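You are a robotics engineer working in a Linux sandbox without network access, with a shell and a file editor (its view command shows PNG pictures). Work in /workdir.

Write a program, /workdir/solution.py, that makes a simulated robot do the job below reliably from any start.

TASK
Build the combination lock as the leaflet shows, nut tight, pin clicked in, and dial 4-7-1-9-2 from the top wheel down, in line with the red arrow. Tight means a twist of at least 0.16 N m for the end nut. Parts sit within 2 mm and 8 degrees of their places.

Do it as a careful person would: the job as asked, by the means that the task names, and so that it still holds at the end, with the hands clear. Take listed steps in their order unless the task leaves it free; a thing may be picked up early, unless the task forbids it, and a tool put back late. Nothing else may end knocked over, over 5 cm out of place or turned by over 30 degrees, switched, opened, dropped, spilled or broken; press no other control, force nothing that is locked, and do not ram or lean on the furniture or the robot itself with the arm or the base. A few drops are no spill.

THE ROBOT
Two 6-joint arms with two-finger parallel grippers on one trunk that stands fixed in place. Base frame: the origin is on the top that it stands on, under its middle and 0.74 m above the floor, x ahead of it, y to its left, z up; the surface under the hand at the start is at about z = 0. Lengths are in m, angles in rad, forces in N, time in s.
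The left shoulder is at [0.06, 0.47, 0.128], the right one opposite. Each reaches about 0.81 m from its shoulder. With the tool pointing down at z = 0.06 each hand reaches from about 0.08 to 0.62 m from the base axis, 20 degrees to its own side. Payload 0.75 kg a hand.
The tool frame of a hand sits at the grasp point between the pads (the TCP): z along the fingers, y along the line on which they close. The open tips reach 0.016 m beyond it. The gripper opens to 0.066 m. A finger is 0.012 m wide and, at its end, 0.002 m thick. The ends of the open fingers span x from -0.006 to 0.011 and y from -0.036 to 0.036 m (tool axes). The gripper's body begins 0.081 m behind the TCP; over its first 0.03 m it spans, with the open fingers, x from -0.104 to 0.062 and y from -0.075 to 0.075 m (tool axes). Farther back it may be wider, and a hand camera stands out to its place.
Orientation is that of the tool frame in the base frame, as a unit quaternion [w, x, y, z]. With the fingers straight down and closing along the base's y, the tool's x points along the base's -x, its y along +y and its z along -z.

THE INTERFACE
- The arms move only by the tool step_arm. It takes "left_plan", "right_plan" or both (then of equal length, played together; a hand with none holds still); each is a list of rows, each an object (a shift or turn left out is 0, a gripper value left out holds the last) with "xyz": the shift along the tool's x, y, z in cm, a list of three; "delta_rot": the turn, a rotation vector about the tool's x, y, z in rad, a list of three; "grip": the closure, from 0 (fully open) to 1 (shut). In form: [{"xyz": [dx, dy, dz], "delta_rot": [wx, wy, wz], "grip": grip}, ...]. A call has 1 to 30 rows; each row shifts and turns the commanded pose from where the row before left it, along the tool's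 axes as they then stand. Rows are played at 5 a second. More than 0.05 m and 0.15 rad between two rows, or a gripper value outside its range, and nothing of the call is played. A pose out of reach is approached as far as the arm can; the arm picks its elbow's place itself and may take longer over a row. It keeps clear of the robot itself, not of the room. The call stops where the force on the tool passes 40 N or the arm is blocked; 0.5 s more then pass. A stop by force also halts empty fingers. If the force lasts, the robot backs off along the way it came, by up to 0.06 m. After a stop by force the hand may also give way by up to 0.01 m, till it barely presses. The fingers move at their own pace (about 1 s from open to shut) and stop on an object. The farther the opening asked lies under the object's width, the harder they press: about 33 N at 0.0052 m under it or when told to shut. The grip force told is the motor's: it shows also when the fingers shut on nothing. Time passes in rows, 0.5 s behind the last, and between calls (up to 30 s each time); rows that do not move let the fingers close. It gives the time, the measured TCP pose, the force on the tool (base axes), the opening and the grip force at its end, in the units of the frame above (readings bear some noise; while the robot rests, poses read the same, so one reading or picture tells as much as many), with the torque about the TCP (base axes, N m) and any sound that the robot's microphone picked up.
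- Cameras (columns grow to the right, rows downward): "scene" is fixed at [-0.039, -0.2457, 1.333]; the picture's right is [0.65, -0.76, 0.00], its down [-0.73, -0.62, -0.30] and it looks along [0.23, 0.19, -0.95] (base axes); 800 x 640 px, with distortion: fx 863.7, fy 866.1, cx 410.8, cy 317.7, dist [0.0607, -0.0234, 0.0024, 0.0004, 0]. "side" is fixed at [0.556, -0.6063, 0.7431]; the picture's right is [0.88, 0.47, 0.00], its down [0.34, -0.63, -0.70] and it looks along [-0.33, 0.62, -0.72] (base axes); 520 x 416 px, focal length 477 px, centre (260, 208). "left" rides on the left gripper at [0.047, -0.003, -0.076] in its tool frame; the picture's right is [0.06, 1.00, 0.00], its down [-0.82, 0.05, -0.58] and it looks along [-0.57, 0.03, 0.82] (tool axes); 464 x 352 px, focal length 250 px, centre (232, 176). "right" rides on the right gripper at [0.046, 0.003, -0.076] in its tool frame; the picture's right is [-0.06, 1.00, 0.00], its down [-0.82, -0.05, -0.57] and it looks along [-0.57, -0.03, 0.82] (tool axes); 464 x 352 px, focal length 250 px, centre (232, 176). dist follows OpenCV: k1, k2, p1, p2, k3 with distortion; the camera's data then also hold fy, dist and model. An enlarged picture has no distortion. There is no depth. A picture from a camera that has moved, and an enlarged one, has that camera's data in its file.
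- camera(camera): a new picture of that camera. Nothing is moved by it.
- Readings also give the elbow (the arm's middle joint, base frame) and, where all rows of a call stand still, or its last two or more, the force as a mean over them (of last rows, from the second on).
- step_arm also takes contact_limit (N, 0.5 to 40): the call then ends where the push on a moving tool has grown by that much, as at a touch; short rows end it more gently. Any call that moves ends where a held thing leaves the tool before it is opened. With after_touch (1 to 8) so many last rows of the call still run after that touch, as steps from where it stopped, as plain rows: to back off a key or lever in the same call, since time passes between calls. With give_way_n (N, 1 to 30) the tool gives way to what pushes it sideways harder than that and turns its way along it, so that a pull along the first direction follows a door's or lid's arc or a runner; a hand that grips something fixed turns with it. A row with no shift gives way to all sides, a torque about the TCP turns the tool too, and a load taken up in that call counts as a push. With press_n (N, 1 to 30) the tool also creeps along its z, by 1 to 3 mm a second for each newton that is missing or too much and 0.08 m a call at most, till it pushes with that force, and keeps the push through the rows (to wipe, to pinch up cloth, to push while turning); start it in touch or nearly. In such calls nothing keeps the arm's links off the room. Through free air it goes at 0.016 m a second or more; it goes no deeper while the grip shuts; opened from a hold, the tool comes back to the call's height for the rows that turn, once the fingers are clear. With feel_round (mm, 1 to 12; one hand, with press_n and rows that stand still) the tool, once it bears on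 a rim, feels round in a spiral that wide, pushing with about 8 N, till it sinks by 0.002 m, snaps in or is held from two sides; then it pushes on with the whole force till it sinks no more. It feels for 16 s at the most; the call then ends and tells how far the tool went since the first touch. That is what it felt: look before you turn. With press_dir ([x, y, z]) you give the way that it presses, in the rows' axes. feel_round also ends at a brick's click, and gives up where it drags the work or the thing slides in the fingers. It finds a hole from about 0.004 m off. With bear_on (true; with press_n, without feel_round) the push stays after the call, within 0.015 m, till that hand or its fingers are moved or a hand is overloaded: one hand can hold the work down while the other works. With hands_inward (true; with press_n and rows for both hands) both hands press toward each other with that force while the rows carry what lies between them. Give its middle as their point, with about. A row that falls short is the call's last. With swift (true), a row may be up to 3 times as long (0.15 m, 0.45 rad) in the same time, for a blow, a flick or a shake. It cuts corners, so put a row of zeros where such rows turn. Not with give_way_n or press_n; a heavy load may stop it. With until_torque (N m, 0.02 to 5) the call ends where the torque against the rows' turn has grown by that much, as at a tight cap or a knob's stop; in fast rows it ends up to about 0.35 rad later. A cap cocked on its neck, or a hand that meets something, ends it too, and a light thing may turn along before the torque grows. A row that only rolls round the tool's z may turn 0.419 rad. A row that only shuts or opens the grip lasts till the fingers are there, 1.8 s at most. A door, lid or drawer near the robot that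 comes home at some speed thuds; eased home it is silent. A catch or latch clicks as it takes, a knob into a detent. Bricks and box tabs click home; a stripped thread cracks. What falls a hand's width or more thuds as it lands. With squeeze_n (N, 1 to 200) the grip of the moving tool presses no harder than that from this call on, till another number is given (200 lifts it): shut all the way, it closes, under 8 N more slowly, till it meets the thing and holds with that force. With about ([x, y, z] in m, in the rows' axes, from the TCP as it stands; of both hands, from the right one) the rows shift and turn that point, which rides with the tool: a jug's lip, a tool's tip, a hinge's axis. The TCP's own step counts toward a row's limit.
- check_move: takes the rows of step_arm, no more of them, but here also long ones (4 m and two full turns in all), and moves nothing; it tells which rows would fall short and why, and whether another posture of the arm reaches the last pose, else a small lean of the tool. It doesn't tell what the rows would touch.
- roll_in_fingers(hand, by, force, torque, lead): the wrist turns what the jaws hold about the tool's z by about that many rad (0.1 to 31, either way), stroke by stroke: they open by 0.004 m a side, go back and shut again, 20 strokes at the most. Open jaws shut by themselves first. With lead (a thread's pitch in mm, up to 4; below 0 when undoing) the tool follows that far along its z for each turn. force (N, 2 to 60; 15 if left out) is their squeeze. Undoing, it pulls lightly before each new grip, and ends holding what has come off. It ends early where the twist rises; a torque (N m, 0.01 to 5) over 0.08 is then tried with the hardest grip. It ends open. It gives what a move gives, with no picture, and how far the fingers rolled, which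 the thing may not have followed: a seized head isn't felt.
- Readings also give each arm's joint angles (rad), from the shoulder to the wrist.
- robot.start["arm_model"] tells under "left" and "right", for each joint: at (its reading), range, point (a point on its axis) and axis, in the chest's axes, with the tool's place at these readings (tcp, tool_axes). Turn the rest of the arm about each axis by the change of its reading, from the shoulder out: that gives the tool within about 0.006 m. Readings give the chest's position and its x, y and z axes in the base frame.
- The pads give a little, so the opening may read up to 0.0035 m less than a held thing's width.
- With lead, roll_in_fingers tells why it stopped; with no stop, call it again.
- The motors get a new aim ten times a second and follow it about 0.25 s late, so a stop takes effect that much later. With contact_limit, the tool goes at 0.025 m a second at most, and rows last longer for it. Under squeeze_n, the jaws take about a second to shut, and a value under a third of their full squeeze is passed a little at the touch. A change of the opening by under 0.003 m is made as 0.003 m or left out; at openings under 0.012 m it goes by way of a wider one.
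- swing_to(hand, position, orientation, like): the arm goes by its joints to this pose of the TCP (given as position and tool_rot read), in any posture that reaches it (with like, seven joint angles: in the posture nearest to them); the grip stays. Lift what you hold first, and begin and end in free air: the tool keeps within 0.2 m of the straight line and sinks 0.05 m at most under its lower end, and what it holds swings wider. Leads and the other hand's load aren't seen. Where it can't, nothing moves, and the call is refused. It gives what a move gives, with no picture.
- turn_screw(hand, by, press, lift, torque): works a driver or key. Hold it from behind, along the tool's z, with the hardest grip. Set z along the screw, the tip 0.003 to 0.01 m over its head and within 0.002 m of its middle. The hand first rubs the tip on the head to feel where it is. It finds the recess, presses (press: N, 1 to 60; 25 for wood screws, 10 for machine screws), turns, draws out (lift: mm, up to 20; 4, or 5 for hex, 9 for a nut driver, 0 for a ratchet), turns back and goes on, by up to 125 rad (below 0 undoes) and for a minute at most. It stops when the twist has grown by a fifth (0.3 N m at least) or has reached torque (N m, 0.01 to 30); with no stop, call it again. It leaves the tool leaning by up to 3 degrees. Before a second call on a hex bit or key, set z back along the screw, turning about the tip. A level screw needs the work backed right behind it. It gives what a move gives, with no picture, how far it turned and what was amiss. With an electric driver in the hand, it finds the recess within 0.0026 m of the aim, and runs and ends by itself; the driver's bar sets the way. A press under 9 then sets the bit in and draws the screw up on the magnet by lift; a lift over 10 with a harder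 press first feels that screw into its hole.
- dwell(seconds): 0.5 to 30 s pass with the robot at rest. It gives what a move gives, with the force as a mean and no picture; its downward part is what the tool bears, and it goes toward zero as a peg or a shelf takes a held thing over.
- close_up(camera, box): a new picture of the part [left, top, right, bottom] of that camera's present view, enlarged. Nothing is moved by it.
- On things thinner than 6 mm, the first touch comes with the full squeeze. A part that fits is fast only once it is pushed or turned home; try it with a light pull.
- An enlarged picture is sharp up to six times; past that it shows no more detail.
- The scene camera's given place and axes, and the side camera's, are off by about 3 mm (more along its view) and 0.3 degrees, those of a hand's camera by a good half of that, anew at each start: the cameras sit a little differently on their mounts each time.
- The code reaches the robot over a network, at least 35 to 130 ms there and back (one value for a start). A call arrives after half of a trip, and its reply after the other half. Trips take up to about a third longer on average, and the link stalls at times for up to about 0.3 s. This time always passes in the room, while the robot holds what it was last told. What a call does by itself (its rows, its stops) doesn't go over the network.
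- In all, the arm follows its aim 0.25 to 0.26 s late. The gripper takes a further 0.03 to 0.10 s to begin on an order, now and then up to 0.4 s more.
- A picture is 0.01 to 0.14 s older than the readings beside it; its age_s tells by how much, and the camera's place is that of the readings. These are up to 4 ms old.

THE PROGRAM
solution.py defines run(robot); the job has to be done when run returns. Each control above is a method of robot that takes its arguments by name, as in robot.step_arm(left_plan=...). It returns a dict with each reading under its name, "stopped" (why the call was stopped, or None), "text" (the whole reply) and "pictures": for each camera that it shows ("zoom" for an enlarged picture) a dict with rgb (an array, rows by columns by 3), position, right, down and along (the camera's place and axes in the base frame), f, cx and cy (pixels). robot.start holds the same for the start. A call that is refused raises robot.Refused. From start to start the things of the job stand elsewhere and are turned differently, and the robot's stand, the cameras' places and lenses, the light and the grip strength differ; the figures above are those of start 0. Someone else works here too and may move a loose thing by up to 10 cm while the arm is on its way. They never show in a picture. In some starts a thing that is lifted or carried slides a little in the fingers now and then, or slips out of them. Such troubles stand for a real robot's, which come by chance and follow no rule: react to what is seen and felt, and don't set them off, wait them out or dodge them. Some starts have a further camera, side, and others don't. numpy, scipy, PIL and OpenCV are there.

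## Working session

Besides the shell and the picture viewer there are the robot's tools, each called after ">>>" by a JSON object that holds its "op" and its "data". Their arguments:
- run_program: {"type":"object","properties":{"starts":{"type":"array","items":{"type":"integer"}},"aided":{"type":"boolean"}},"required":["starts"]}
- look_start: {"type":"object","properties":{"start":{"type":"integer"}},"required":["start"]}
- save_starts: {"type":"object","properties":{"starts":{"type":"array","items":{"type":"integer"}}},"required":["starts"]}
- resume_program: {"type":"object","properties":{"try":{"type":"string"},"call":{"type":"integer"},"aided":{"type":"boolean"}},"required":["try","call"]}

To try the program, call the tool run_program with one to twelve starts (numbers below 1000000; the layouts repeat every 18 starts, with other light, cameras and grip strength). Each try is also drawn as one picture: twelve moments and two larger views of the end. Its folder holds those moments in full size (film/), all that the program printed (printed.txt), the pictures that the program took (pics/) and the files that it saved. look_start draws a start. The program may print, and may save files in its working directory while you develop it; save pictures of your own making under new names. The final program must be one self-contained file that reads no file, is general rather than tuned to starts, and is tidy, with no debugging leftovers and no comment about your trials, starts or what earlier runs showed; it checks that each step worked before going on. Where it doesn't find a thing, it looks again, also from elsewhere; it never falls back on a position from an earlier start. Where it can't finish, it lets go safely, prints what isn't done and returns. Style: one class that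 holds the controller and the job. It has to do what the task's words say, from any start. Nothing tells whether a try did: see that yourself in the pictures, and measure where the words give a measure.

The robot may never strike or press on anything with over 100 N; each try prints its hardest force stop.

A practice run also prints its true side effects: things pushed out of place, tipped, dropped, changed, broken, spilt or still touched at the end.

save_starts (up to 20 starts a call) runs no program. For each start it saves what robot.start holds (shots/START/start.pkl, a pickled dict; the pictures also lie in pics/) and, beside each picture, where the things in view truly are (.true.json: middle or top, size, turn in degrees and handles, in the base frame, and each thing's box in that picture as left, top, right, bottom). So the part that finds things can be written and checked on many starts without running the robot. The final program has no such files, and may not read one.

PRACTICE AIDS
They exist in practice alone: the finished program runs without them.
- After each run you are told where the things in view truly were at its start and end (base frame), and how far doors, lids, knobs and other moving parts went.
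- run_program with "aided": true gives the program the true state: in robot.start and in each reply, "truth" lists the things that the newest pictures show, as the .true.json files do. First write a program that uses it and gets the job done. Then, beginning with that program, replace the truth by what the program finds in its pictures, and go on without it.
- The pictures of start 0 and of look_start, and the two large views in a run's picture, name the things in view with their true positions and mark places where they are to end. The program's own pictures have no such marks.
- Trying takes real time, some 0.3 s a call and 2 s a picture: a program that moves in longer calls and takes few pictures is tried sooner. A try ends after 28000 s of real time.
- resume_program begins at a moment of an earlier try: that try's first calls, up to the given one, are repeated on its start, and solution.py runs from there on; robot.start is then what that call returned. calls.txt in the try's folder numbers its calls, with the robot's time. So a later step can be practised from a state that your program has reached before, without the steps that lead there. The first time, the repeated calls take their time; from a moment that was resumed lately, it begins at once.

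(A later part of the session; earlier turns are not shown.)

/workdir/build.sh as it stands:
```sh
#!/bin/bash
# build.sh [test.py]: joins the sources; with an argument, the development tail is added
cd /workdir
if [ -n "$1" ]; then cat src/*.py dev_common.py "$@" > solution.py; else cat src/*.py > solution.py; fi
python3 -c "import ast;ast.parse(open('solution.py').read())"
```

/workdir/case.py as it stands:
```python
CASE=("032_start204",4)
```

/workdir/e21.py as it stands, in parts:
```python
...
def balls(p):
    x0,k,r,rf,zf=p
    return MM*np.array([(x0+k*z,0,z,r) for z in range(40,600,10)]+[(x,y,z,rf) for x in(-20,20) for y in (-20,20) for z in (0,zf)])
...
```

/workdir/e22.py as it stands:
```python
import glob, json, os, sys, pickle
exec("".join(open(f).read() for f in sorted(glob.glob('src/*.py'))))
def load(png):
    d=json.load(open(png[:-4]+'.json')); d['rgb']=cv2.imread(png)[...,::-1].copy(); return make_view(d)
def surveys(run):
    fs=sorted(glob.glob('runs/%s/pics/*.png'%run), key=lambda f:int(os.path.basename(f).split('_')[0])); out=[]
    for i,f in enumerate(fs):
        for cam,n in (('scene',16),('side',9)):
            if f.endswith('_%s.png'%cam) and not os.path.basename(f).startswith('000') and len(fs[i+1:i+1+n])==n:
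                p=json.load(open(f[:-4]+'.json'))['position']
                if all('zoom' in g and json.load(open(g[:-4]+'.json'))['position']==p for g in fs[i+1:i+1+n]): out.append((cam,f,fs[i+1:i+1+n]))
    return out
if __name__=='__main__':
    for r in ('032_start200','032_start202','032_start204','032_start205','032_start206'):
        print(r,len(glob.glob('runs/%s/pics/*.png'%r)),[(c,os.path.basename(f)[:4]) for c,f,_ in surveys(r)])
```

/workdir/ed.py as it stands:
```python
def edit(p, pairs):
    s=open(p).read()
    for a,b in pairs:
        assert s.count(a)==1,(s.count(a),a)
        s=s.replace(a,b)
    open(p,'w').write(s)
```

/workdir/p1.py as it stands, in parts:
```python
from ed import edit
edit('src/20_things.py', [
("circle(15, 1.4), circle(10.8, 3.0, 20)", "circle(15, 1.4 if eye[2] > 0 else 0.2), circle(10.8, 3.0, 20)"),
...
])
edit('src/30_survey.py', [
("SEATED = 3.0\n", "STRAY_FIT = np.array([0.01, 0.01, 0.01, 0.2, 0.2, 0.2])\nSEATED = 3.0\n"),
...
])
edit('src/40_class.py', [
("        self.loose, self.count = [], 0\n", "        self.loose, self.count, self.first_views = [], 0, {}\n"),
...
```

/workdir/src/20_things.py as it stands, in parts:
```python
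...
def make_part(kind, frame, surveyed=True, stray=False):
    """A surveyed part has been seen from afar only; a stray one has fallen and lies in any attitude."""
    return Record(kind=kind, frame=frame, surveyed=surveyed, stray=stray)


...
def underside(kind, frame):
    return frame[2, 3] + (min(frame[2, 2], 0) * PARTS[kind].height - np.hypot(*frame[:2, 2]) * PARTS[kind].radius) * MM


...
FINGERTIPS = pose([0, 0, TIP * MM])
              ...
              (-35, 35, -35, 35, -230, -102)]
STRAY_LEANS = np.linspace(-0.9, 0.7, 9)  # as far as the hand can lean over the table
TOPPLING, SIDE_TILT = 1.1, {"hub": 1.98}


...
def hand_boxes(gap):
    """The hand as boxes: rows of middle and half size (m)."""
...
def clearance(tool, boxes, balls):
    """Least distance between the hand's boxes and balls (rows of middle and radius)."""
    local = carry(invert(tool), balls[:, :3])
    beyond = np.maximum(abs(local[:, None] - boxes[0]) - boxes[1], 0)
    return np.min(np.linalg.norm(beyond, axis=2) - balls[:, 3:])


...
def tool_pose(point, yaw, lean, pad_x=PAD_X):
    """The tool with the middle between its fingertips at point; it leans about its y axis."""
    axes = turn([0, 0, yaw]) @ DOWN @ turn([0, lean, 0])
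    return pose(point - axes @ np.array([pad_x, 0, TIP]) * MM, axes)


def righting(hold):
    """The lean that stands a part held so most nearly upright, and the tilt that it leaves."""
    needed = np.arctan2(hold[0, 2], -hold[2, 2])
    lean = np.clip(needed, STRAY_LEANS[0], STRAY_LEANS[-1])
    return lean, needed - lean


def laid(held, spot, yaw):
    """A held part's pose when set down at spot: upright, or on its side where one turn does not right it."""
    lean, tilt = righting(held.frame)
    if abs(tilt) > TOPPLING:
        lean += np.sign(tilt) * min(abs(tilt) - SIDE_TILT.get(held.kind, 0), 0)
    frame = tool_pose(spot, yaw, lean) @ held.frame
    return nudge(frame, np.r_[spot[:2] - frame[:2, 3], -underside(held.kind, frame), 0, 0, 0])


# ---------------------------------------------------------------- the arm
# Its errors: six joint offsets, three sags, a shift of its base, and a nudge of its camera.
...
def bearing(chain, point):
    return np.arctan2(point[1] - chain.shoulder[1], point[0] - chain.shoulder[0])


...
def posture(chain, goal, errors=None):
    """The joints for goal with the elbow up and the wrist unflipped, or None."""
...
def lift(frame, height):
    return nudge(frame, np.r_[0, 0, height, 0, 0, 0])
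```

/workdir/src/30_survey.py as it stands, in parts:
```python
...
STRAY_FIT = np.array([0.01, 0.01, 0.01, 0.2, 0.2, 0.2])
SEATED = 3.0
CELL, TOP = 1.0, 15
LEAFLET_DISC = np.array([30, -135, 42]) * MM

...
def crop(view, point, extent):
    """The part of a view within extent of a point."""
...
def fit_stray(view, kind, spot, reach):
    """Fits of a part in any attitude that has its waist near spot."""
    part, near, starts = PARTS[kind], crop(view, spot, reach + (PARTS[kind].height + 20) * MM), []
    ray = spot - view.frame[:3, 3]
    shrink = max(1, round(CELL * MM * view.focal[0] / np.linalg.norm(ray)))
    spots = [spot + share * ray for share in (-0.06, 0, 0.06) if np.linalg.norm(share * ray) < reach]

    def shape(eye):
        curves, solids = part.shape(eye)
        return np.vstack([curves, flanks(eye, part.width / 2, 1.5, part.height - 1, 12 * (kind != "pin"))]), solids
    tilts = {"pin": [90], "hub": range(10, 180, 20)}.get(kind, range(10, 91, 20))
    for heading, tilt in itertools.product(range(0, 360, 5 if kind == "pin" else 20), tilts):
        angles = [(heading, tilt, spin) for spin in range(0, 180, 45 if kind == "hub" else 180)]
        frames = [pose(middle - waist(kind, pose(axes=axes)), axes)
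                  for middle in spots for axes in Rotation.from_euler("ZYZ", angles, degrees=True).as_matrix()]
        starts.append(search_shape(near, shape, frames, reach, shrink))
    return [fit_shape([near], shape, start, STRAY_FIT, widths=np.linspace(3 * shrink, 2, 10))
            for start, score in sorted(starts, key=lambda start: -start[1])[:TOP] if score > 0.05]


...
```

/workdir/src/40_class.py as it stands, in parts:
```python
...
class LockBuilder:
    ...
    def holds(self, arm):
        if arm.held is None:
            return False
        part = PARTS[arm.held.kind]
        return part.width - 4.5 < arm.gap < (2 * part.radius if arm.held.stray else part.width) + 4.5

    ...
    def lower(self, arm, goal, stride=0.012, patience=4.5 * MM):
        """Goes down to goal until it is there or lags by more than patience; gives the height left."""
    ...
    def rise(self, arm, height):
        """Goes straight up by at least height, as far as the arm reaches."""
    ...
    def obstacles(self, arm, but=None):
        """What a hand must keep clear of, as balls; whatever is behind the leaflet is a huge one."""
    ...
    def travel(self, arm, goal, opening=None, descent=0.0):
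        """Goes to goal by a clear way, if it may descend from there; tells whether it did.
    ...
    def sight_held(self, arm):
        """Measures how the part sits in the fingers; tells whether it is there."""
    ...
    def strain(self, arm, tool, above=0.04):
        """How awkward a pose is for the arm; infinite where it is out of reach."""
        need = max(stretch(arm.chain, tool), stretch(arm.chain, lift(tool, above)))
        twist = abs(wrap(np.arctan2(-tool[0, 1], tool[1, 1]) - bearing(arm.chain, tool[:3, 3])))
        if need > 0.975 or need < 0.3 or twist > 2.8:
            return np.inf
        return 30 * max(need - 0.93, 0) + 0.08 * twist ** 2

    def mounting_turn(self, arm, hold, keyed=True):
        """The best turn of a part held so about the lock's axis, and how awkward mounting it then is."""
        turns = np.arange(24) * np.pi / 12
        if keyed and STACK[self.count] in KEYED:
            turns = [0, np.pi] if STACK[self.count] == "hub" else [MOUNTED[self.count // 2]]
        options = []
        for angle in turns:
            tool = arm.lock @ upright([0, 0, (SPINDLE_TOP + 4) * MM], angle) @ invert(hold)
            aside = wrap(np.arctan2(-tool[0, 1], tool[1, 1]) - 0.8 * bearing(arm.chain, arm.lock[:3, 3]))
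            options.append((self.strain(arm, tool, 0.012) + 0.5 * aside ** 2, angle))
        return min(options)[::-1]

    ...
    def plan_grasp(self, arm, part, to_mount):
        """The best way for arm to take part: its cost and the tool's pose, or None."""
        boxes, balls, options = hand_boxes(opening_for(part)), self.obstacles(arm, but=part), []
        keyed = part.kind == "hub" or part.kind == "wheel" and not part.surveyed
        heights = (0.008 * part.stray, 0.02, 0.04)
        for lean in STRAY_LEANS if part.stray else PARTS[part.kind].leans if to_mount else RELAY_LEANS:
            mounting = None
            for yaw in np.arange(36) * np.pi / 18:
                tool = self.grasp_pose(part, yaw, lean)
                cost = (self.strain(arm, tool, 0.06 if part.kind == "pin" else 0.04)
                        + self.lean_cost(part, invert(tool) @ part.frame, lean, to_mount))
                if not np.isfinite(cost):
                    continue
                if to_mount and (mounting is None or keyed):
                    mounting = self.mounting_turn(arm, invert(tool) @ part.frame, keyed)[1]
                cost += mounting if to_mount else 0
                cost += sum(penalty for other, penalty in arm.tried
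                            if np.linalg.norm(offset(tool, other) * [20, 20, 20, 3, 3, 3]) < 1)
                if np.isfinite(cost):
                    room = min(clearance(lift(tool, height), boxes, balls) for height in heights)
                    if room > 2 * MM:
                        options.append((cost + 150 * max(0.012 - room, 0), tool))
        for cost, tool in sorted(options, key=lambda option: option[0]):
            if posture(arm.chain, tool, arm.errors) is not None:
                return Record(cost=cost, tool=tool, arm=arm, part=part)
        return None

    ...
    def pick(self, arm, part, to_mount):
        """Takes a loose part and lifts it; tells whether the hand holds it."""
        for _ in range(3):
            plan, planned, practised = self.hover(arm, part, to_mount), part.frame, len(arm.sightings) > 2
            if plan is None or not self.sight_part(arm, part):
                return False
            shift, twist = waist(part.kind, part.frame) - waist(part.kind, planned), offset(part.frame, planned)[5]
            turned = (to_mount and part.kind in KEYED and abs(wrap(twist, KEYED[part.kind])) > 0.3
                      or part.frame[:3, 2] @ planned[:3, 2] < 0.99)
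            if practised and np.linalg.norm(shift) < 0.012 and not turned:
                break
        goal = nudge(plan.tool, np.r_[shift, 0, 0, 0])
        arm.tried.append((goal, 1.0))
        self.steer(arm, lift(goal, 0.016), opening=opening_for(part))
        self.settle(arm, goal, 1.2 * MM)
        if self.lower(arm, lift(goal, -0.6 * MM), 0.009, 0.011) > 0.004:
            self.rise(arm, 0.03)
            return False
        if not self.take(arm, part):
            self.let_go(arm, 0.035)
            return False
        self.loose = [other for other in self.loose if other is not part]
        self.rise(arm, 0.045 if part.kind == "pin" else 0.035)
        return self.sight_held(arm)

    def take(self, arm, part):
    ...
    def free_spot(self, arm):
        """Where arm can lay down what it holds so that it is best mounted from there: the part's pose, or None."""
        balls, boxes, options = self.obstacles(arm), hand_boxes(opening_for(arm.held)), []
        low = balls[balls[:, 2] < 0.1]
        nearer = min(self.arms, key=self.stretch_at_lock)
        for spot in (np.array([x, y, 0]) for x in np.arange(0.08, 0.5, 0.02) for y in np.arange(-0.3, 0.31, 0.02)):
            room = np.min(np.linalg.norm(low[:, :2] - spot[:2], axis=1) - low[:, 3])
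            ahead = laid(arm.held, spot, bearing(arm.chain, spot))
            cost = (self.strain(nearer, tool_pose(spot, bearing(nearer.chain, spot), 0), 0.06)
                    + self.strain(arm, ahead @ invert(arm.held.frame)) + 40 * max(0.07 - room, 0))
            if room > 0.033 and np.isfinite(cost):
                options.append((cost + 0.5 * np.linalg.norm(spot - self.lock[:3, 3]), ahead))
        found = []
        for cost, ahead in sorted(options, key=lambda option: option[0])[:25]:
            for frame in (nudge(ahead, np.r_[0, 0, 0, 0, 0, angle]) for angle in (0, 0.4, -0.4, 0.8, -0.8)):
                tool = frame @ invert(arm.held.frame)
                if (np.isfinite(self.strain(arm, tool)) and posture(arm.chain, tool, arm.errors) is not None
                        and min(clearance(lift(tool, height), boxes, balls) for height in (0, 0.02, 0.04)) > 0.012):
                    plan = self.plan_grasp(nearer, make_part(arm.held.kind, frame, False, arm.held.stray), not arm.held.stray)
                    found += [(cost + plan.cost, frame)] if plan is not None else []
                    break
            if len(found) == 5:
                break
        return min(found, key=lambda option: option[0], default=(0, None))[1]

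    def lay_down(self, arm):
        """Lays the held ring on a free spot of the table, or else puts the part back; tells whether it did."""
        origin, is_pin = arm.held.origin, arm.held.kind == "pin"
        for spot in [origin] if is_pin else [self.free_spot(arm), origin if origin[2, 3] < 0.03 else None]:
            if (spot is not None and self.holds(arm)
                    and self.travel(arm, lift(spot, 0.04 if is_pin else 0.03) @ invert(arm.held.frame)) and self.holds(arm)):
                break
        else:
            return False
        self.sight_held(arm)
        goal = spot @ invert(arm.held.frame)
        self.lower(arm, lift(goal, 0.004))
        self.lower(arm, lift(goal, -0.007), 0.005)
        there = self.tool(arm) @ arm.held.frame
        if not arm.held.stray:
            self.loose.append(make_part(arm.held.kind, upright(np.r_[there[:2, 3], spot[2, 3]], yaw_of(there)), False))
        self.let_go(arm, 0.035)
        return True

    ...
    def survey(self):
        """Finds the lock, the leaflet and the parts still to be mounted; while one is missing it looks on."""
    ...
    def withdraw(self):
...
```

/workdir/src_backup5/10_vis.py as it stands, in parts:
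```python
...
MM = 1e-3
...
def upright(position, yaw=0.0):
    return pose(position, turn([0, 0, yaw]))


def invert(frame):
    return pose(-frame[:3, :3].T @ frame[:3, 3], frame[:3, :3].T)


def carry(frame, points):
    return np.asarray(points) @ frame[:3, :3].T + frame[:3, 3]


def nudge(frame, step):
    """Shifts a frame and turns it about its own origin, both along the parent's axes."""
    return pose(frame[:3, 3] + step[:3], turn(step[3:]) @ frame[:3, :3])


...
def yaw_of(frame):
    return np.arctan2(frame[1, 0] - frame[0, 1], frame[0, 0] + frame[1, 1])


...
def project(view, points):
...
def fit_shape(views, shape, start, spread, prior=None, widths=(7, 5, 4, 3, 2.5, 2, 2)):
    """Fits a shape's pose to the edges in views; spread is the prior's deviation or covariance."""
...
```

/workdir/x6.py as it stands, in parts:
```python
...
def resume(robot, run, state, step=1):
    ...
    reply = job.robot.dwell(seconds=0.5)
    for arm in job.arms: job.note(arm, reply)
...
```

```bash
cd /workdir && python3 - <<'E'
from ed import edit
edit('src/30_survey.py',[
("CELL, TOP = 1.0, 15\n",""),("CELL * MM","1.3 * MM"),
('''    return [fit_shape([near], shape, start, STRAY_FIT, widths=np.linspace(3 * shrink, 2, 10))
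            for start, score in sorted(starts, key=lambda start: -start[1])[:TOP] if score > 0.05]
''','''    fits = [fit_shape([near], shape, start, STRAY_FIT, widths=np.linspace(3 * shrink, 2, 10))
            for start, score in sorted(starts, key=lambda start: -start[1])[:15] if score > 0.05]
    return [fit for fit in fits if fit.count > 60]
'''),
])
E
python3 e24.py; echo 'CASE=("032_start205",3)' > case.py; ./build.sh t9.py x6.py case.py
```

```text
032_start200 pin n=6 6s 0.68/111 d18 t88; 0.54/115 d188 t99; 0.42/114 d213 t98; 0.18/111 d82 t97; 0.09/114 d445 t90; 0.02/116 d495 t90;
032_start202 hub n=8 11s 0.93/175 d2 t25; 0.78/184 d173 t162; 0.70/160 d55 t157; 0.64/179 d66 t13; 0.57/160 d153 t79; 0.41/145 d166 t111; 0.07/159 d125 t93; 0.06/160 d206 t62;
032_start204 wheel n=3 2s 0.84/141 d8 t91; 0.67/77 d642 t92; 0.65/152 d103 t41;
032_start205 hub n=3 7s 0.90/194 d27 t0; 0.74/147 d5 t174; 0.68/159 d93 t90;
032_start205 hub n=3 10s 0.84/156 d5 t179; 0.60/159 d82 t150; 0.00/170 d329 t110;
032_start206 hub n=3 5s 0.84/148 d1 t148; 0.71/181 d70 t90; 0.10/160 d128 t109;
```

>>> {"op": "resume_program", "data": {"try": "032_start205", "call": 339, "aided": true}}

```text
start 205: the program ran to its end; ended at 316 s after 56 calls; force stops 0; side effects: none; picture: runs/036_start205/film.png
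truly, at the start (base frame, m): wheel hub middle [0.167, 0.142, 0.006], turned 152.0 degrees; number wheel middle [0.284, -0.118, 0.004], turned 17.0 degrees; wheel hub middle [0.168, 0.262, 0.006], turned -115.0 degrees; number wheel middle [0.162, -0.187, 0.004], turned -85.0 degrees; wheel hub middle [0.162, 0.346, 0.006], turned 120.0 degrees; number wheel middle [0.167, -0.261, 0.004], turned -77.0 degrees; wheel hub middle [0.188, -0.001, 0.006], turned 107.0 degrees; number wheel middle [0.425, -0.196, 0.004], turned -84.0 degrees; wheel hub middle [0.371, 0.029, 0.006], turned -100.0 degrees; number wheel middle [0.26, -0.045, 0.004], turned -24.0 degrees; thrust collar middle [0.336, 0.164, 0.004], turned -123.0 degrees; end nut middle [0.31, 0.408, 0.005], turned 159.0 degrees; locking pin middle [0.372, -0.052, 0.044], turned -99.0 degrees; combination lock body middle [0.268, 0.07, 0.063], turned -90.0 degrees; combination lock leaflet middle [0.525, 0.085, 0.133], turned -92.0 degrees; pin stand middle [0.372, -0.052, 0.017], turned -99.0 degrees
truly, at the end (base frame, m): wheel hub middle [0.167, 0.142, 0.006], turned 152.0 degrees; number wheel middle [0.284, -0.118, 0.004], turned 17.0 degrees; wheel hub middle [0.217, 0.169, 0.006], turned -101.0 degrees; number wheel middle [0.27, 0.07, 0.059], turned -49.0 degrees; wheel hub middle [0.236, 0.154, 0.007], turned 28.0 degrees; number wheel middle [0.167, -0.261, 0.004], turned -77.0 degrees; wheel hub middle [0.27, 0.07, 0.058], turned 90.0 degrees; number wheel middle [0.425, -0.196, 0.004], turned -84.0 degrees; wheel hub middle [0.27, 0.07, 0.047], turned -90.0 degrees; number wheel middle [0.27, 0.07, 0.048], turned -154.0 degrees; thrust collar middle [0.336, 0.164, 0.004], turned -123.0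 degrees; end nut middle [0.31, 0.408, 0.005], turned 159.0 degrees; locking pin middle [0.372, -0.052, 0.044], turned -99.0 degrees
391 ODD wheel hub [0.236, 0.154, 0.007] tilt 174;
```

```bash
cd /workdir && grep -E "survey ->" runs/036_start205/log.txt | cut -c1-500; python3 - <<'E'
from e22 import *
S=surveys('032_start205'); b=[load(f) for f in [s for s in S if os.path.basename(s[1]).startswith('206')][0][2]]
p=np.array([0.236,0.154,0.007]); k=min(range(16),key=lambda k:abs(project(b[k],p)/b[k].size-.5).max())
cv2.imwrite('v/m.png',cv2.resize(crop(b[k],p,0.06).rgb,(400,400),interpolation=cv2.INTER_CUBIC)[...,::-1])
E
```

```text
 309.7 c390  survey -> None lock [270.6 74.4 0.0] leaflet [432.9 88.9 0.0] pin[373.0 -48.6 6.0] collar[337.6 169.2 0.0] wheel[284.7 -114.7 0.0] wheel[426.4 -192.9 0.0] wheel[166.6 -257.6 0.0] hub[167.8 146.4 0.0] hub[218.3 173.8 0.0] nut[312.0 414.2 0.0]
```

View /workdir/v/m.png

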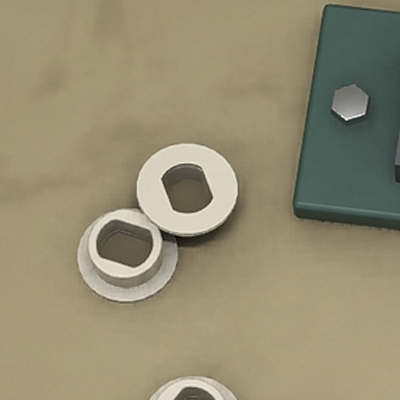

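```bash
cd /workdir && echo 'CASE=("032_start205",7)' > case.py; ./build.sh t9.py x6.py case.py
```

```text
(no output)
```

>>> {"op": "resume_program", "data": {"try": "032_start205", "call": 711, "aided": true}}

```text
start 205: the program ran to its end; ended at 898 s after 268 calls; force stops 0; side effects: none; picture: runs/037_start205/film.png
truly, at the start (base frame, m): wheel hub middle [0.167, 0.142, 0.006], turned 152.0 degrees; number wheel middle [0.284, -0.118, 0.004], turned 17.0 degrees; wheel hub middle [0.168, 0.262, 0.006], turned -115.0 degrees; number wheel middle [0.162, -0.187, 0.004], turned -85.0 degrees; wheel hub middle [0.162, 0.346, 0.006], turned 120.0 degrees; number wheel middle [0.167, -0.261, 0.004], turned -77.0 degrees; wheel hub middle [0.188, -0.001, 0.006], turned 107.0 degrees; number wheel middle [0.425, -0.196, 0.004], turned -84.0 degrees; wheel hub middle [0.371, 0.029, 0.006], turned -100.0 degrees; number wheel middle [0.26, -0.045, 0.004], turned -24.0 degrees; thrust collar middle [0.336, 0.164, 0.004], turned -123.0 degrees; end nut middle [0.31, 0.408, 0.005], turned 159.0 degrees; locking pin middle [0.372, -0.052, 0.044], turned -99.0 degrees; combination lock body middle [0.268, 0.07, 0.063], turned -90.0 degrees; combination lock leaflet middle [0.525, 0.085, 0.133], turned -92.0 degrees; pin stand middle [0.372, -0.052, 0.017], turned -99.0 degrees
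truly, at the end (base frame, m): wheel hub middle [0.27, 0.07, 0.069], turned -90.0 degrees; number wheel middle [0.27, 0.07, 0.07], turned -120.0 degrees; wheel hub middle [0.27, 0.07, 0.08], turned -91.0 degrees; number wheel middle [0.27, 0.07, 0.059], turned -48.0 degrees; wheel hub middle [0.159, -0.028, 0.006], turned -29.0 degrees; number wheel middle [0.167, -0.261, 0.004], turned -77.0 degrees; number wheel middle [0.27, 0.07, 0.081], turned 31.0 degrees; number wheel middle [0.27, 0.07, 0.048], turned -154.0 degrees; thrust collar middle [0.336, 0.164, 0.004], turned -123.0 degrees; end nut middle [0.31, 0.408, 0.005], turned 159.0 degrees; locking pin middle [0.372, -0.052, 0.044], turned -99.0 degrees
732 ODD wheel hub [0.238, 0.137, 0.006] tilt 180;
pass True
774 ODD wheel hub [0.151, 0.076, 0.006] tilt 180;
pass True
825 ODD wheel hub [0.152, 0.079, 0.006] tilt 180;
pass True
867 ODD wheel hub [0.15, 0.08, 0.006] tilt 180;
pass True
911 ODD 
pass True
955 ODD wheel hub [0.158, -0.028, 0.006] tilt 180;
pass True
```

```bash
cd /workdir; grep -vE "steer ->|park|tiles|^ +\[|empty_hands|survey" runs/037_start205/log.txt | cut -c1-190 | head -150
```

```text
 594.4 c714    travel -> True z 244.0 miss [ 0.7 -4.4  1.5 -1.5  1.4 -0.8] sag [ 14  -2  -7 -16   6  17] F [ 5.1 -1.7  3.4] gap 46.5
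 594.4 c732  ODD wheel hub [0.238, 0.137, 0.006] tilt 180;
 594.4 c732  STRAY [0.24 0.14 0.01] [ 0.01 -0.02 -1.  ] [('left', np.float64(7.543322679891812))]
 594.4 c732  pick left hub False
 594.4 c732   hover left hub False
 611.1 c734    travel -> True z 54.4 miss [ 3.7  8.5  2.7 -0.3  0.7  1.8] sag [  7 -15  -4  -8  20  16] F [ 0.  -1.4  2.7] gap 50.4
 611.1 c734   hover -> cost 7.54 
 611.1 c735    sight_stray -> True d001 waist [233.22 137.59  11.63] axis [-0.01 -0.02 -1.  ] tilt 179 sup [0.74 0.75 0.72 0.75 0.75 0.72 0.38 0.74]
 611.1 c735   sight_part -> True sup 0.74/138 0.75/139 0.72/141 0.75/140 0.75/141 0.72/141 0.38/137 0.74/139 d002 res [ 0.22  0.14 -0.15 -0.24  0.05  0.02] [233.2 137.6 12.6] yaw -168.8
 614.4 c736   settle left [229.7 143.6 19.7] 0.0012
 615.2 c737   settle -> True 
 615.2 c737   lower left [229.7 143.6 19.1] 0.0090 0.0110
 617.3 c739   lower -> -0.0006 
 618.5 c740   grip -> None gap 28.8 z 18.4
 619.8 c742   sight_held -> True sup 0.63/107 0.58/109 d003 held [1.81 0.28 7.56] gap 28.8 axis [44.9 -0.1] yaw 7.4
 619.8 c742  pick -> True 
 619.8 c742  lay_down left
 619.8 c742   free_spot -> [160.0 60.0 18.1] 
 626.4 c744   travel -> True z 57.4 miss [ 2.1 -0.3 -2.5 -0.4 -0.8  0.6] sag [  7 -14   1  11   9  -2] F [ 0.7 -0.6  3. ] gap 28.8
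 626.4 c745   sight_held -> True sup 0.64/104 0.47/117 d004 held [3.98 0.17 3.59] gap 28.8 axis [44.3 -0.5] yaw 6.9
 626.4 c745   lower left [160.9 55.3 24.5]
 629.8 c748   lower -> 0.0005 
 629.8 c748   lower left [160.9 55.3 13.5] 0.0050
 632.9 c751   lower -> 0.0046 
 632.9 c751   let_go left 0.0350
 633.9 c752    grip -> None gap 41.7 z 15.5
 635.2 c753  lay_down -> True 
 643.4 c756    travel -> True z 242.7 miss [ 1.8  4.3  2.8  1.7  1.5 -0.2] sag [ 30   4 -20 -17  17  13] F [4.5 3.5 3.9] gap 41.7
 643.4 c774  ODD wheel hub [0.151, 0.076, 0.006] tilt 180;
 643.4 c774  STRAY [0.15 0.08 0.  ] [0. 0. 1.] [('left', np.float64(0.20033348755038896)), ('right', np.float64(0.20000185941316126))]
 643.4 c774  pick right hub False
 643.4 c774   hover right hub False
 653.6 c777    travel -> True z 51.5 miss [ 4.8 -2.2  3.1  0.8  1.1 -0.3] sag [ -1 -14   6  12  -4  -4] F [-0.4 -0.1  3.3] gap 36.3
 653.6 c777   hover -> cost 0.20 
 653.6 c779    sight_stray -> True d005 waist [151.47  80.16  10.5 ] axis [ 0.01  0.   -1.  ] tilt 180 sup [0.5  0.87 0.48 0.32 0.87 0.49 0.35 0.87]
 653.6 c779   sight_part -> True sup 0.50/148 0.87/140 0.48/146 0.32/184 0.87/140 0.49/147 0.35/194 0.87/140 d006 res [-0.07  0.14 -0.14 -0.01 -0.05 -0.04] [151.5 80.2 11.5] yaw -22.5
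 653.6 c779   hover right hub False
 660.3 c781    travel -> True z 55.7 miss [-5.1  0.9 -2.2 -0.   0.6 -0.3] sag [  8  -9   5  60  -5 -60] F [-0.2 -0.1  2.9] gap 50.4
 660.3 c781   hover -> cost 7.49 
 660.3 c782    sight_stray -> True d007 waist [150.48  79.5   10.89] axis [ 0.01 -0.   -1.  ] tilt 180 sup [0.78 0.75 0.79 0.79 0.41 0.38 0.8  0.81]
 660.3 c782   sight_part -> True sup 0.78/133 0.75/138 0.79/132 0.79/133 0.41/136 0.38/152 0.80/131 0.81/131 d008 res [-0.07  0.14 -0.14 -0.01 -0.05 -0.04] [150.5 79.5 11.9] yaw 54.9
 663.5 c783   settle right [149.3 72.6 19.0] 0.0012
 664.3 c784   settle -> True 
 664.3 c784   lower right [149.3 72.6 18.4] 0.0090 0.0110
 666.4 c786   lower -> -0.0004 
 667.4 c787   grip -> None gap 28.8 z 17.8
 668.9 c789   sight_held -> True sup 0.59/111 0.65/115 d009 held [-5.69  0.7  -4.36] gap 28.8 axis [50.3 -2.2] yaw 133.1
 668.9 c789  pick -> True 
 668.9 c789  lay_down right
 668.9 c789   free_spot -> [140.0 60.0 18.1] 
 668.9 c790       check_move: right hand would fall short: row 5 (row 5: the arm can't take that pose from this posture; short by 0.005 m and 0.0 rad; another posture of the arm reaches the 
 668.9 c791       check_move: right hand would fall short: row 5 (row 5: the arm can't take that pose from this posture; short by 0.005 m and 0.0 rad; another posture of the arm reaches the 
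 668.9 c792       check_move: right hand would fall short: row 3 (row 3: the arm can't take that pose from this posture; short by 0.012 m and 0.017 rad; another posture of the arm reaches th
 668.9 c793       check_move: right hand would fall short: row 4 (row 4: the arm can't take that pose from this posture; short by 0.014 m and 0.035 rad; another posture of the arm reaches th
 668.9 c794       check_move: right hand would fall short: row 4 (row 4: the arm can't take that pose from this posture; short by 0.014 m and 0.035 rad; another posture of the arm reaches th
 668.9 c795       check_move: right hand would fall short: row 5 (row 5: the arm can't take that pose from this posture; short by 0.005 m and 0.0 rad; another posture of the arm reaches the 
 668.9 c795   travel -> False z 52.6 miss [ -6.9 -12.6 -11.6 -55.9   9.8   0.8] sag [  7 -12   4 -37  -3  49] F [-1.2  0.5 -5.7] gap 28.8
 671.2 c797   travel -> True z 36.5 miss [ 4.1 -1.5 -1.7 -0.  -0.5 -0.6] sag [  5 -11   7 -24  -7  36] F [-0.7  2.3  3.2] gap 28.8
 671.2 c798   sight_held -> True sup 0.57/111 0.66/108 d010 held [1.05 0.16 7.39] gap 28.8 axis [44.4  0.3] yaw 145.2
 671.2 c798   lower right [149.8 74.5 21.4]
 673.2 c800   lower -> 0.0008 
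 673.2 c800   lower right [149.8 74.5 10.4] 0.0050
 675.5 c802   lower -> 0.0080 
 675.5 c802   let_go right 0.0350
 676.9 c803    grip -> None gap 42.0 z 18.2
 678.4 c804  lay_down -> True 
 689.3 c807    travel -> True z 245.4 miss [6.1 6.5 0.1 2.1 0.  4. ] sag [ 11   4  -7 -26   2  13] F [ 4.2 -2.4  3.3] gap 42.0
 689.3 c825  ODD wheel hub [0.152, 0.079, 0.006] tilt 180;
 689.3 c825  STRAY [0.15 0.08 0.01] [ 0.01  0.01 -1.  ] [('left', np.float64(7.442326659823402)), ('right', np.float64(7.651165201165742))]
 689.3 c825  pick left hub False
 689.3 c825   hover left hub False
 706.8 c827    travel -> True z 52.2 miss [ 5.6  8.1  2.3 -0.5  0.4  1.5] sag [ 17 -14   0  -7  10  13] F [-0.2 -1.4  3.4] gap 49.8
 706.8 c827   hover -> cost 7.44 
 706.8 c828    sight_stray -> True d011 waist [145.82  83.93   8.55] axis [-0.02  0.   -1.  ] tilt 179 sup [0.26 0.33 0.7  0.68 0.69 0.45 0.68 0.67]
 706.8 c828   sight_part -> True sup 0.26/115 0.33/156 0.70/134 0.68/133 0.69/133 0.45/167 0.68/133 0.67/132 d012 res [ 0.22  0.14 -0.15 -0.24  0.05  0.02] [145.8 83.9 9.5] yaw 68.1
 710.2 c829   settle left [144.6 90.8 16.6] 0.0012
 712.5 c832   settle -> True 
 712.5 c832   lower left [144.6 90.8 16.0] 0.0090 0.0110
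 714.8 c834   lower -> 0.0013 
 716.0 c835   grip -> None gap 28.8 z 17.1
 717.3 c837   sight_held -> True sup 0.40/106 0.72/108 d013 held [-0.07  0.09  9.76] gap 28.8 axis [45.3 -1. ] yaw 9.8
 717.3 c837  pick -> True 
 717.3 c837  lay_down left
 717.3 c837   free_spot -> [160.0 60.0 18.1] 
 722.3 c839   travel -> True z 57.5 miss [ 1.  -0.8  0.1 -0.8  1.1 -0.1] sag [  8 -14   6   4   3   6] F [-0.8 -1.9  2.7] gap 28.8
 722.3 c840   sight_held -> True sup 0.37/110 0.61/118 d014 held [-7.33  0.21  8.79] gap 28.8 axis [51.3 -2.2] yaw 11.8
 722.3 c840   lower left [158.4 66.7 31.3]
 724.5 c842   lower -> 0.0014 
 724.5 c842   lower left [158.4 66.7 20.3] 0.0050
 728.0 c845   lower -> 0.0045 
 728.0 c845   let_go left 0.0350
 729.0 c846    grip -> None gap 41.7 z 19.0
 730.4 c847  lay_down -> True 
 736.8 c849    travel -> True z 240.2 miss [ 2.   5.4  5.3  1.9  1.  -0.4] sag [ 24   3 -25 -19  21  11] F [3.4 2.6 3.9] gap 41.7
 736.8 c867  ODD wheel hub [0.15, 0.08, 0.006] tilt 180;
 736.8 c867  STRAY [0.15 0.08 0.01] [ 0.06 -0.08 -0.99] [('left', np.float64(7.064040325814208)), ('right', np.float64(7.564211596908071))]
 736.8 c867  pick left hub False
 736.8 c867   hover left hub False
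 757.0 c870    travel -> True z 53.7 miss [-0.2  5.1  0.2 -0.6  2.   1.5] sag [  9 -15   7   7   5   5] F [ 0.  -1.5  3.5] gap 49.8
 757.0 c870   hover -> cost 7.06 
 757.0 c871    sight_stray -> True d015 waist [152.12  84.7    9.12] axis [ 0.01 -0.   -1.  ] tilt 179 sup [0.77 0.75 0.77 0.78 0.77 0.78 0.75 0.75]
 757.0 c871   sight_part -> True sup 0.77/149 0.75/150 0.77/149 0.78/150 0.77/150 0.78/150 0.75/150 0.75/150 d016 res [ 0.22  0.14 -0.15 -0.24  0.05  0.02] [152.1 84.7 10.1] yaw -136.0
 760.4 c872   settle left [155.0 76.9 15.9] 0.0012
 760.4 c872   settle -> True 
 760.4 c872   lower left [155.0 76.9 15.3] 0.0090 0.0110
 762.5 c874   lower -> -0.0008 
 763.5 c875   grip -> None gap 28.8 z 14.4
 764.9 c877   sight_held -> True sup 0.73/126 d017 held [3.47 0.13 8.54] gap 28.8 axis [-36.7   0.3] yaw 162.3
 764.9 c877  pick -> True 
 764.9 c877  lay_down left
 764.9 c877   free_spot -> [160.0 40.0 18.1] 
 769.4 c879   travel -> True z 56.9 miss [ 1.  -0.4  0.4 -0.1  0.  -0.2] sag [  3 -16   3  20   6 -11] F [ 0.8 -1.3  2.8] gap 28.8
 769.4 c880   sight_held -> True sup 0.74/127 d018 held [3.36 0.18 8.6 ] gap 28.8 axis [-36.1   0.3] yaw 162.7
 769.4 c880   lower left [159.6 40.9 31.3]
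 772.6 c883   lower -> 0.0006 
 772.6 c883   lower left [159.6 40.9 20.3] 0.0050
 777.2 c888   lower -> 0.0019 
 777.2 c888   let_go left 0.0350
 778.5 c889    grip -> None gap 42.0 z 21.8
 779.9 c890  lay_down -> True 
 788.9 c893    travel -> True z 242.2 miss [-0.2  5.8  3.3  2.3  1.1  1.2] sag [ 22  -4 -16 -19  16  25] F [4.9 1.9 3.5] gap 42.0
 788.9 c911  ODD 
 788.9 c911  STRAY [0.16 0.01 0.01] [ 0.01 -0.04 -1.  ] [('left', np.float64(7.573316582824741)), ('right', np.float64(7.297076459457804))]
 788.9 c911  pick right hub False
 788.9 c911   hover right hub False
 806.9 c913        !! step_arm {'right hand out of reach, approached as far as the arm can': "row 26 (row 26: the arm can't take that pose from this posture; short by 0.012 m and 0.035 rad)"
 821.0 c917    travel -> True z 53.3 miss [ 8.8 -4.9  2.9  0.5  0.2 -1.3] sag [-5 -8 -6  0 -2  6] F [-1.   1.9  3.4] gap 49.8
 821.0 c917   hover -> cost 7.30 
 821.0 c918    sight_stray -> True d019 waist [157.28  13.63  11.  ] axis [ 0. -0. -1.] tilt 180 sup [0.84 0.63 0.82 0.77 0.5  0.83 0.84 0.32]
 821.0 c918   sight_part -> True sup 0.84/134 0.63/139 0.82/135 0.77/140 0.50/129 0.83/136 0.84/134 0.32/158 d020 res [-0.07  0.14 -0.14 -0.01 -0.05 -0.04] [157.3 13.6 12.0] yaw -171.6
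 824.3 c919   settle right [156.1 6.8 19.1] 0.0012
 826.0 c921   settle -> True 
 826.0 c921   lower right [156.1 6.8 18.5] 0.0090 0.0110
 828.1 c923   lower -> 0.0002 
 829.2 c924   grip -> None gap 28.8 z 18.6
 830.6 c926   sight_held -> True sup 0.62/107 0.62/107 d021 held [1.8  0.13 8.21] gap 28.8 axis [44.3  0.1] yaw -21.9
 830.6 c926  pick -> True 
 830.6 c926  lay_down right
 830.6 c926   free_spot -> [160.0 0.0 18.1] 
 835.8 c928   travel -> True z 53.6 miss [-2.6 -1.8  2.   0.1  1.   0.2] sag [ -6 -16   4  -1  -1   4] F [0.5 1.7 2.8] gap 28.8
 835.8 c929   sight_held -> True sup 0.65/107 0.64/107 d022 held [1.75 0.32 8.08] gap 28.8 axis [44.3 -0.6] yaw -22.7
 835.8 c929   lower right [161.1 3.7 29.4]
 838.1 c931   lower -> -0.0019 
 838.1 c931   lower right [161.1 3.7 18.4] 0.0050
 840.4 c933   lower -> 0.0051 
 840.4 c933   let_go right 0.0350
 842.2 c934    grip -> None gap 42.0 z 23.4
 843.6 c935  lay_down -> True 
 849.6 c937    travel -> True z 245.1 miss [ 1.4 -1.9  0.4 -0.5  0.6  0.1] sag [  1  -7 -10  -8   4   8] F [ 5.2 -0.5  2.4] gap 42.0
 849.6 c955  ODD wheel hub [0.158, -0.028, 0.006] tilt 180;
```

```bash
cd /workdir && cat > p2.py <<'E'
from ed import edit
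s=open('src/20_things.py').read()
a=s.index('def righting'); b=s.index('# ---------------------------------------------------------------- the arm')
s=s[:a]+'''def righting(hold):
    """The lean that stands a part held so most nearly upright, and the tilt that it leaves."""
    needed = np.arctan2(hold[0, 2], -hold[2, 2])
    lean = np.clip(needed, *RELEASE_LEANS)
    return lean, needed - lean


def laid(held, spot, yaw):
    """A held part's pose at spot, as upright and as near the table as the hand can bring it."""
    tool = tool_pose(spot, yaw, righting(held.frame)[0])
    frame = tool @ held.frame
    room = min(underside(held.kind, frame), carry(tool, HAND_CORNERS)[:, 2].min() - 8 * MM)
    return nudge(frame, np.r_[spot[:2] - frame[:2, 3], -room, 0, 0, 0])


'''+s[b:]
open('src/20_things.py','w').write(s)
edit('src/20_things.py',[('''STRAY_LEANS = np.linspace(-0.9, 0.7, 9)  # as far as the hand can lean over the table
TOPPLING, SIDE_TILT = 1.1, {"hub": 1.98}
''','''HAND_CORNERS = MM * np.array([(63, 0, -74), (-113, 0, -100)])  # these meet the table first as it leans
STRAY_LEANS, RELEASE_LEANS = np.linspace(-0.9, 0.75, 9), (-1.27, 0.75)
''')])
edit('src/40_class.py',[
('''            if posture(arm.chain, tool, arm.errors) is not None:
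                return Record(cost''','''            if self.reaches(arm, tool, part.stray):
                return Record(cost'''),
('''    def mounting_turn(self''','''    def reaches(self, arm, tool, bent):
        """Whether the arm has a posture for a pose, with the wrist well bent if that is asked."""
        joints = posture(arm.chain, tool, arm.errors)
        return joints is not None and (joints[4] > 0.4 or not bent)

    def mounting_turn(self'''),
('''            for frame in (nudge(ahead, np.r_[0, 0, 0, 0, 0, angle]) for angle in (0, 0.4, -0.4, 0.8, -0.8)):
                tool = frame @ invert(arm.held.frame)
                if (np.isfinite(self.strain(arm, tool)) and posture(arm.chain, tool, arm.errors) is not None
''','''            for angle in sorted(np.linspace(-2, 2, 11) if stray else np.linspace(-0.8, 0.8, 5), key=abs):
                frame = nudge(ahead, np.r_[0, 0, 0, 0, 0, angle])
                tool = frame @ invert(arm.held.frame)
                if (np.isfinite(self.strain(arm, tool)) and self.reaches(arm, tool, stray)
'''),
("make_part(arm.held.kind, frame, False, arm.held.stray), not arm.held.stray)","make_part(arm.held.kind, upright(frame[:3, 3] * [1, 1, 0], yaw_of(frame)), stray), True)"),
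("        low = balls[balls[:, 2] < 0.1]\n","        low, stray = balls[balls[:, 2] < 0.1], arm.held.stray\n"),
('''        self.lower(arm, lift(goal, 0.004))
        self.lower(arm, lift(goal, -0.007), 0.005)
        there = self.tool(arm) @ arm.held.frame
        if not arm.held.stray:
            self.loose''','''        self.lower(arm, goal if arm.held.stray else lift(goal, 0.004))
        if not arm.held.stray:
            self.lower(arm, lift(goal, -0.007), 0.005)
            there = self.tool(arm) @ arm.held.frame
            self.loose'''),
('''        self.sight_held(arm)
        goal = spot @''','''        if not arm.held.stray:
            self.sight_held(arm)
        goal = spot @'''),
('''        self.rise(arm, 0.045 if part.kind == "pin" else 0.035)
        return self.sight_held(arm)
''','''        self.rise(arm, 0.045 if part.kind == "pin" else 0.035)
        return self.holds(arm) if part.stray and not to_mount else self.sight_held(arm)
'''),
])
E
python3 p2.py && cat > x7.py <<'E'
def run(robot):
    job = resume(robot, *CASE); job.survey(); arm = job.arms[0]
    for lean in (-1.27, 0.95):
        best = None
        for x in np.arange(0.1, 0.4, 0.03):
            for y in np.arange(0.1, 0.3, 0.03):
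                for a in np.linspace(-2, 2, 11):
                    spot = np.array([x, y, 0.05]); t = tool_pose(spot, bearing(arm.chain, spot) + a, lean)
                    if np.isfinite(job.strain(arm, t)) and job.reaches(arm, t, True):
                        c = clearance(lift(t, -0.03), hand_boxes(46), job.obstacles(arm))
                        if best is None or min(c, .04) - .01 * abs(a) > best[0]: best = (min(c, .04) - .01 * abs(a), t, a)
        print(lean, best[2], job.travel(arm, lift(best[1], 0.02)), arm.joints)
        job.lower(arm, lift(best[1], -0.04), 0.005)
        t = job.tool(arm); print("tips", (t @ FINGERTIPS)[2, 3] * 1e3, "corners", carry(t, HAND_CORNERS)[:, 2] * 1e3, "lean", np.arccos(-t[2, 2]), arm.force)
        job.rise(arm, 0.04)
    job.withdraw()
E
./build.sh t9.py x6.py case.py x7.py
```

```text
(no output)
```

>>> {"op": "resume_program", "data": {"try": "032_start205", "call": 711, "aided": true}}

```text
start 205: the program ran to its end; ended at 659 s after 50 calls; force stops 0; side effects: none; picture: runs/038_start205/film.png
truly, at the start (base frame, m): wheel hub middle [0.167, 0.142, 0.006], turned 152.0 degrees; number wheel middle [0.284, -0.118, 0.004], turned 17.0 degrees; wheel hub middle [0.168, 0.262, 0.006], turned -115.0 degrees; number wheel middle [0.162, -0.187, 0.004], turned -85.0 degrees; wheel hub middle [0.162, 0.346, 0.006], turned 120.0 degrees; number wheel middle [0.167, -0.261, 0.004], turned -77.0 degrees; wheel hub middle [0.188, -0.001, 0.006], turned 107.0 degrees; number wheel middle [0.425, -0.196, 0.004], turned -84.0 degrees; wheel hub middle [0.371, 0.029, 0.006], turned -100.0 degrees; number wheel middle [0.26, -0.045, 0.004], turned -24.0 degrees; thrust collar middle [0.336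, 0.164, 0.004], turned -123.0 degrees; end nut middle [0.31, 0.408, 0.005], turned 159.0 degrees; locking pin middle [0.372, -0.052, 0.044], turned -99.0 degrees; combination lock body middle [0.268, 0.07, 0.063], turned -90.0 degrees; combination lock leaflet middle [0.525, 0.085, 0.133], turned -92.0 degrees; pin stand middle [0.372, -0.052, 0.017], turned -99.0 degrees
truly, at the end (base frame, m): number wheel middle [0.27, 0.07, 0.07], turned -120.0 degrees; wheel hub middle [0.27, 0.07, 0.08], turned -91.0 degrees; number wheel middle [0.27, 0.07, 0.059], turned -48.0 degrees; wheel hub middle [0.238, 0.137, 0.006], turned 21.0 degrees; number wheel middle [0.167, -0.261, 0.004], turned -77.0 degrees; number wheel middle [0.27, 0.07, 0.081], turned 31.0 degrees; number wheel middle [0.27, 0.07, 0.048], turned -154.0 degrees; thrust collar middle [0.336, 0.164, 0.004], turned -123.0 degrees; end nut middle [0.31, 0.408, 0.005], turned 159.0 degrees; locking pin middle [0.372, -0.052, 0.044], turned -99.0 degrees
-1.27 -1.2 True [ 0.67  0.27  2.42  1.01  1.44 -2.73]
tips 31.465622561354294 corners [ -2.48 173.4 ] lean 1.2728028164573384 [-3.3  8.4 28.9]
0.95 0.0 True [ 1.44  0.49  1.72 -0.04  1.87  0.04]
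tips 19.92566992840955 corners [123.09  -5.42] lean 0.9538444063739179 [-0.9  9.2 17. ]
```

```bash
cd /workdir && ./build.sh t9.py x6.py case.py
```

```text
(no output)
```

>>> {"op": "resume_program", "data": {"try": "032_start205", "call": 711, "aided": true}}

```text
start 205: the program ran to its end; ended at 660 s after 67 calls; force stops 0; side effects: none; picture: runs/039_start205/film.png
truly, at the start (base frame, m): wheel hub middle [0.167, 0.142, 0.006], turned 152.0 degrees; number wheel middle [0.284, -0.118, 0.004], turned 17.0 degrees; wheel hub middle [0.168, 0.262, 0.006], turned -115.0 degrees; number wheel middle [0.162, -0.187, 0.004], turned -85.0 degrees; wheel hub middle [0.162, 0.346, 0.006], turned 120.0 degrees; number wheel middle [0.167, -0.261, 0.004], turned -77.0 degrees; wheel hub middle [0.188, -0.001, 0.006], turned 107.0 degrees; number wheel middle [0.425, -0.196, 0.004], turned -84.0 degrees; wheel hub middle [0.371, 0.029, 0.006], turned -100.0 degrees; number wheel middle [0.26, -0.045, 0.004], turned -24.0 degrees; thrust collar middle [0.336, 0.164, 0.004], turned -123.0 degrees; end nut middle [0.31, 0.408, 0.005], turned 159.0 degrees; locking pin middle [0.372, -0.052, 0.044], turned -99.0 degrees; combination lock body middle [0.268, 0.07, 0.063], turned -90.0 degrees; combination lock leaflet middle [0.525, 0.085, 0.133], turned -92.0 degrees; pin stand middle [0.372, -0.052, 0.017], turned -99.0 degrees
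truly, at the end (base frame, m): number wheel middle [0.27, 0.07, 0.07], turned -120.0 degrees; wheel hub middle [0.27, 0.07, 0.08], turned -91.0 degrees; number wheel middle [0.27, 0.07, 0.059], turned -48.0 degrees; wheel hub middle [0.124, 0.089, 0.006], turned 69.0 degrees; number wheel middle [0.167, -0.261, 0.004], turned -77.0 degrees; number wheel middle [0.27, 0.07, 0.081], turned 31.0 degrees; number wheel middle [0.27, 0.07, 0.048], turned -154.0 degrees; thrust collar middle [0.336, 0.164, 0.004], turned -123.0 degrees; end nut middle [0.31, 0.408, 0.005], turned 159.0 degrees; locking pin middle [0.372, -0.052, 0.044], turned -99.0 degrees
732 ODD wheel hub [0.238, 0.137, 0.006] tilt 180;
pass True
778 ODD
```

```bash
cd /workdir && python3 - <<'E'
from ed import edit
edit('x6.py',[("    job = resume(robot, *CASE)\n","    job = resume(robot, *which(robot))\n"),
("def run(robot):",'''def which(robot):
    def when(c):
        n = int(glob.glob("/workdir/runs/%s/state_%02d_*.pkl" % c[:2])[0].split("_c")[-1][:-4])
        return [float(l.split()[1]) for l in open("/workdir/runs/%s/calls.txt" % c[0]) if l.split()[0] == str(n)][0]
    return min(CASES, key=lambda c: abs(when(c) - robot.start["time"]))
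def run(robot):''')])
E
echo 'CASES=[("032_start206",7),("032_start200",12,0)]' > case.py; ./build.sh t9.py x6.py case.py; grep -h "^582 " runs/032_start206/calls.txt; grep -h "^586 " runs/032_start202/calls.txt; grep -h "^926 " runs/032_start200/calls.txt
```

```text
582 510.1 s close_up
586 502.6 s close_up
926 996.8 s step_arm
```

>>> {"op": "resume_program", "data": {"try": "032_start206", "call": 582, "aided": true}}

```text
start 206: the program ran to its end; ended at 722 s after 163 calls; force stops 0; side effects: none; picture: runs/040_start206/film.png
truly, at the start (base frame, m): wheel hub middle [0.012, 0.128, 0.006], turned 13.0 degrees; number wheel middle [0.161, -0.093, 0.004], turned -138.0 degrees; wheel hub middle [0.175, -0.027, 0.006], turned -130.0 degrees; number wheel middle [0.226, -0.449, 0.004], turned -162.0 degrees; wheel hub middle [0.316, -0.017, 0.006], turned -64.0 degrees; number wheel middle [0.347, -0.155, 0.004], turned -145.0 degrees; wheel hub middle [0.097, 0.109, 0.006], turned -120.0 degrees; number wheel middle [0.229, -0.244, 0.004], turned -173.0 degrees; wheel hub middle [0.336, 0.068, 0.006], turned -167.0 degrees; number wheel middle [0.179, -0.177, 0.004], turned 29.0 degrees; thrust collar middle [0.41, -0.172, 0.004], turned -95.0 degrees; end nut middle [0.293, 0.191, 0.005], turned -178.0 degrees; locking pin middle [0.307, -0.299, 0.044], turned -58.0 degrees; pin stand middle [0.307, -0.299, 0.017], turned -58.0 degrees; combination lock body middle [0.268, -0.13, 0.063], turned -90.0 degrees; combination lock leaflet middle [0.547, -0.126, 0.133], turned -90.0 degrees
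truly, at the end (base frame, m): wheel hub middle [0.27, -0.13, 0.069], turned -90.0 degrees; number wheel middle [0.27, -0.13, 0.059], turned -50.0 degrees; wheel hub middle [0.258, -0.004, 0.006], turned 101.0 degrees; number wheel middle [0.27, -0.13, 0.07], turned -119.0 degrees; wheel hub middle [0.27, -0.13, 0.047], turned -90.0 degrees; number wheel middle [0.347, -0.155, 0.004], turned -145.0 degrees; wheel hub middle [0.27, -0.13, 0.058], turned -90.0 degrees; number wheel middle [0.27, -0.129, 0.081], turned 30.0 degrees; wheel hub middle [0.27, -0.129, 0.08], turned 90.0 degrees; number wheel middle [0.27, -0.13, 0.048], turned -153.0 degrees; thrust collar middle [0.41, -0.172, 0.004], turned -95.0 degrees; end nut middle [0.293, 0.191, 0.005], turned -178.0 degrees; locking pin middle [0.307, -0.299, 0.044], turned -58.0 degrees; pin stand middle [0.307, -0.299, 0.017], turned -58.0 degrees
603 ODD wheel hub [0.226, -0.107, 0.01] tilt 146;
pass True
638 ODD wheel hub [0.327, -0.011, 0.006] tilt 180;
pass True
682 ODD wheel hub [0.327, 0.017, 0.012] tilt 116;
pass False
707 ODD wheel hub [0.327, 0.017, 0.012] tilt 116;
pass True
745 ODD
```

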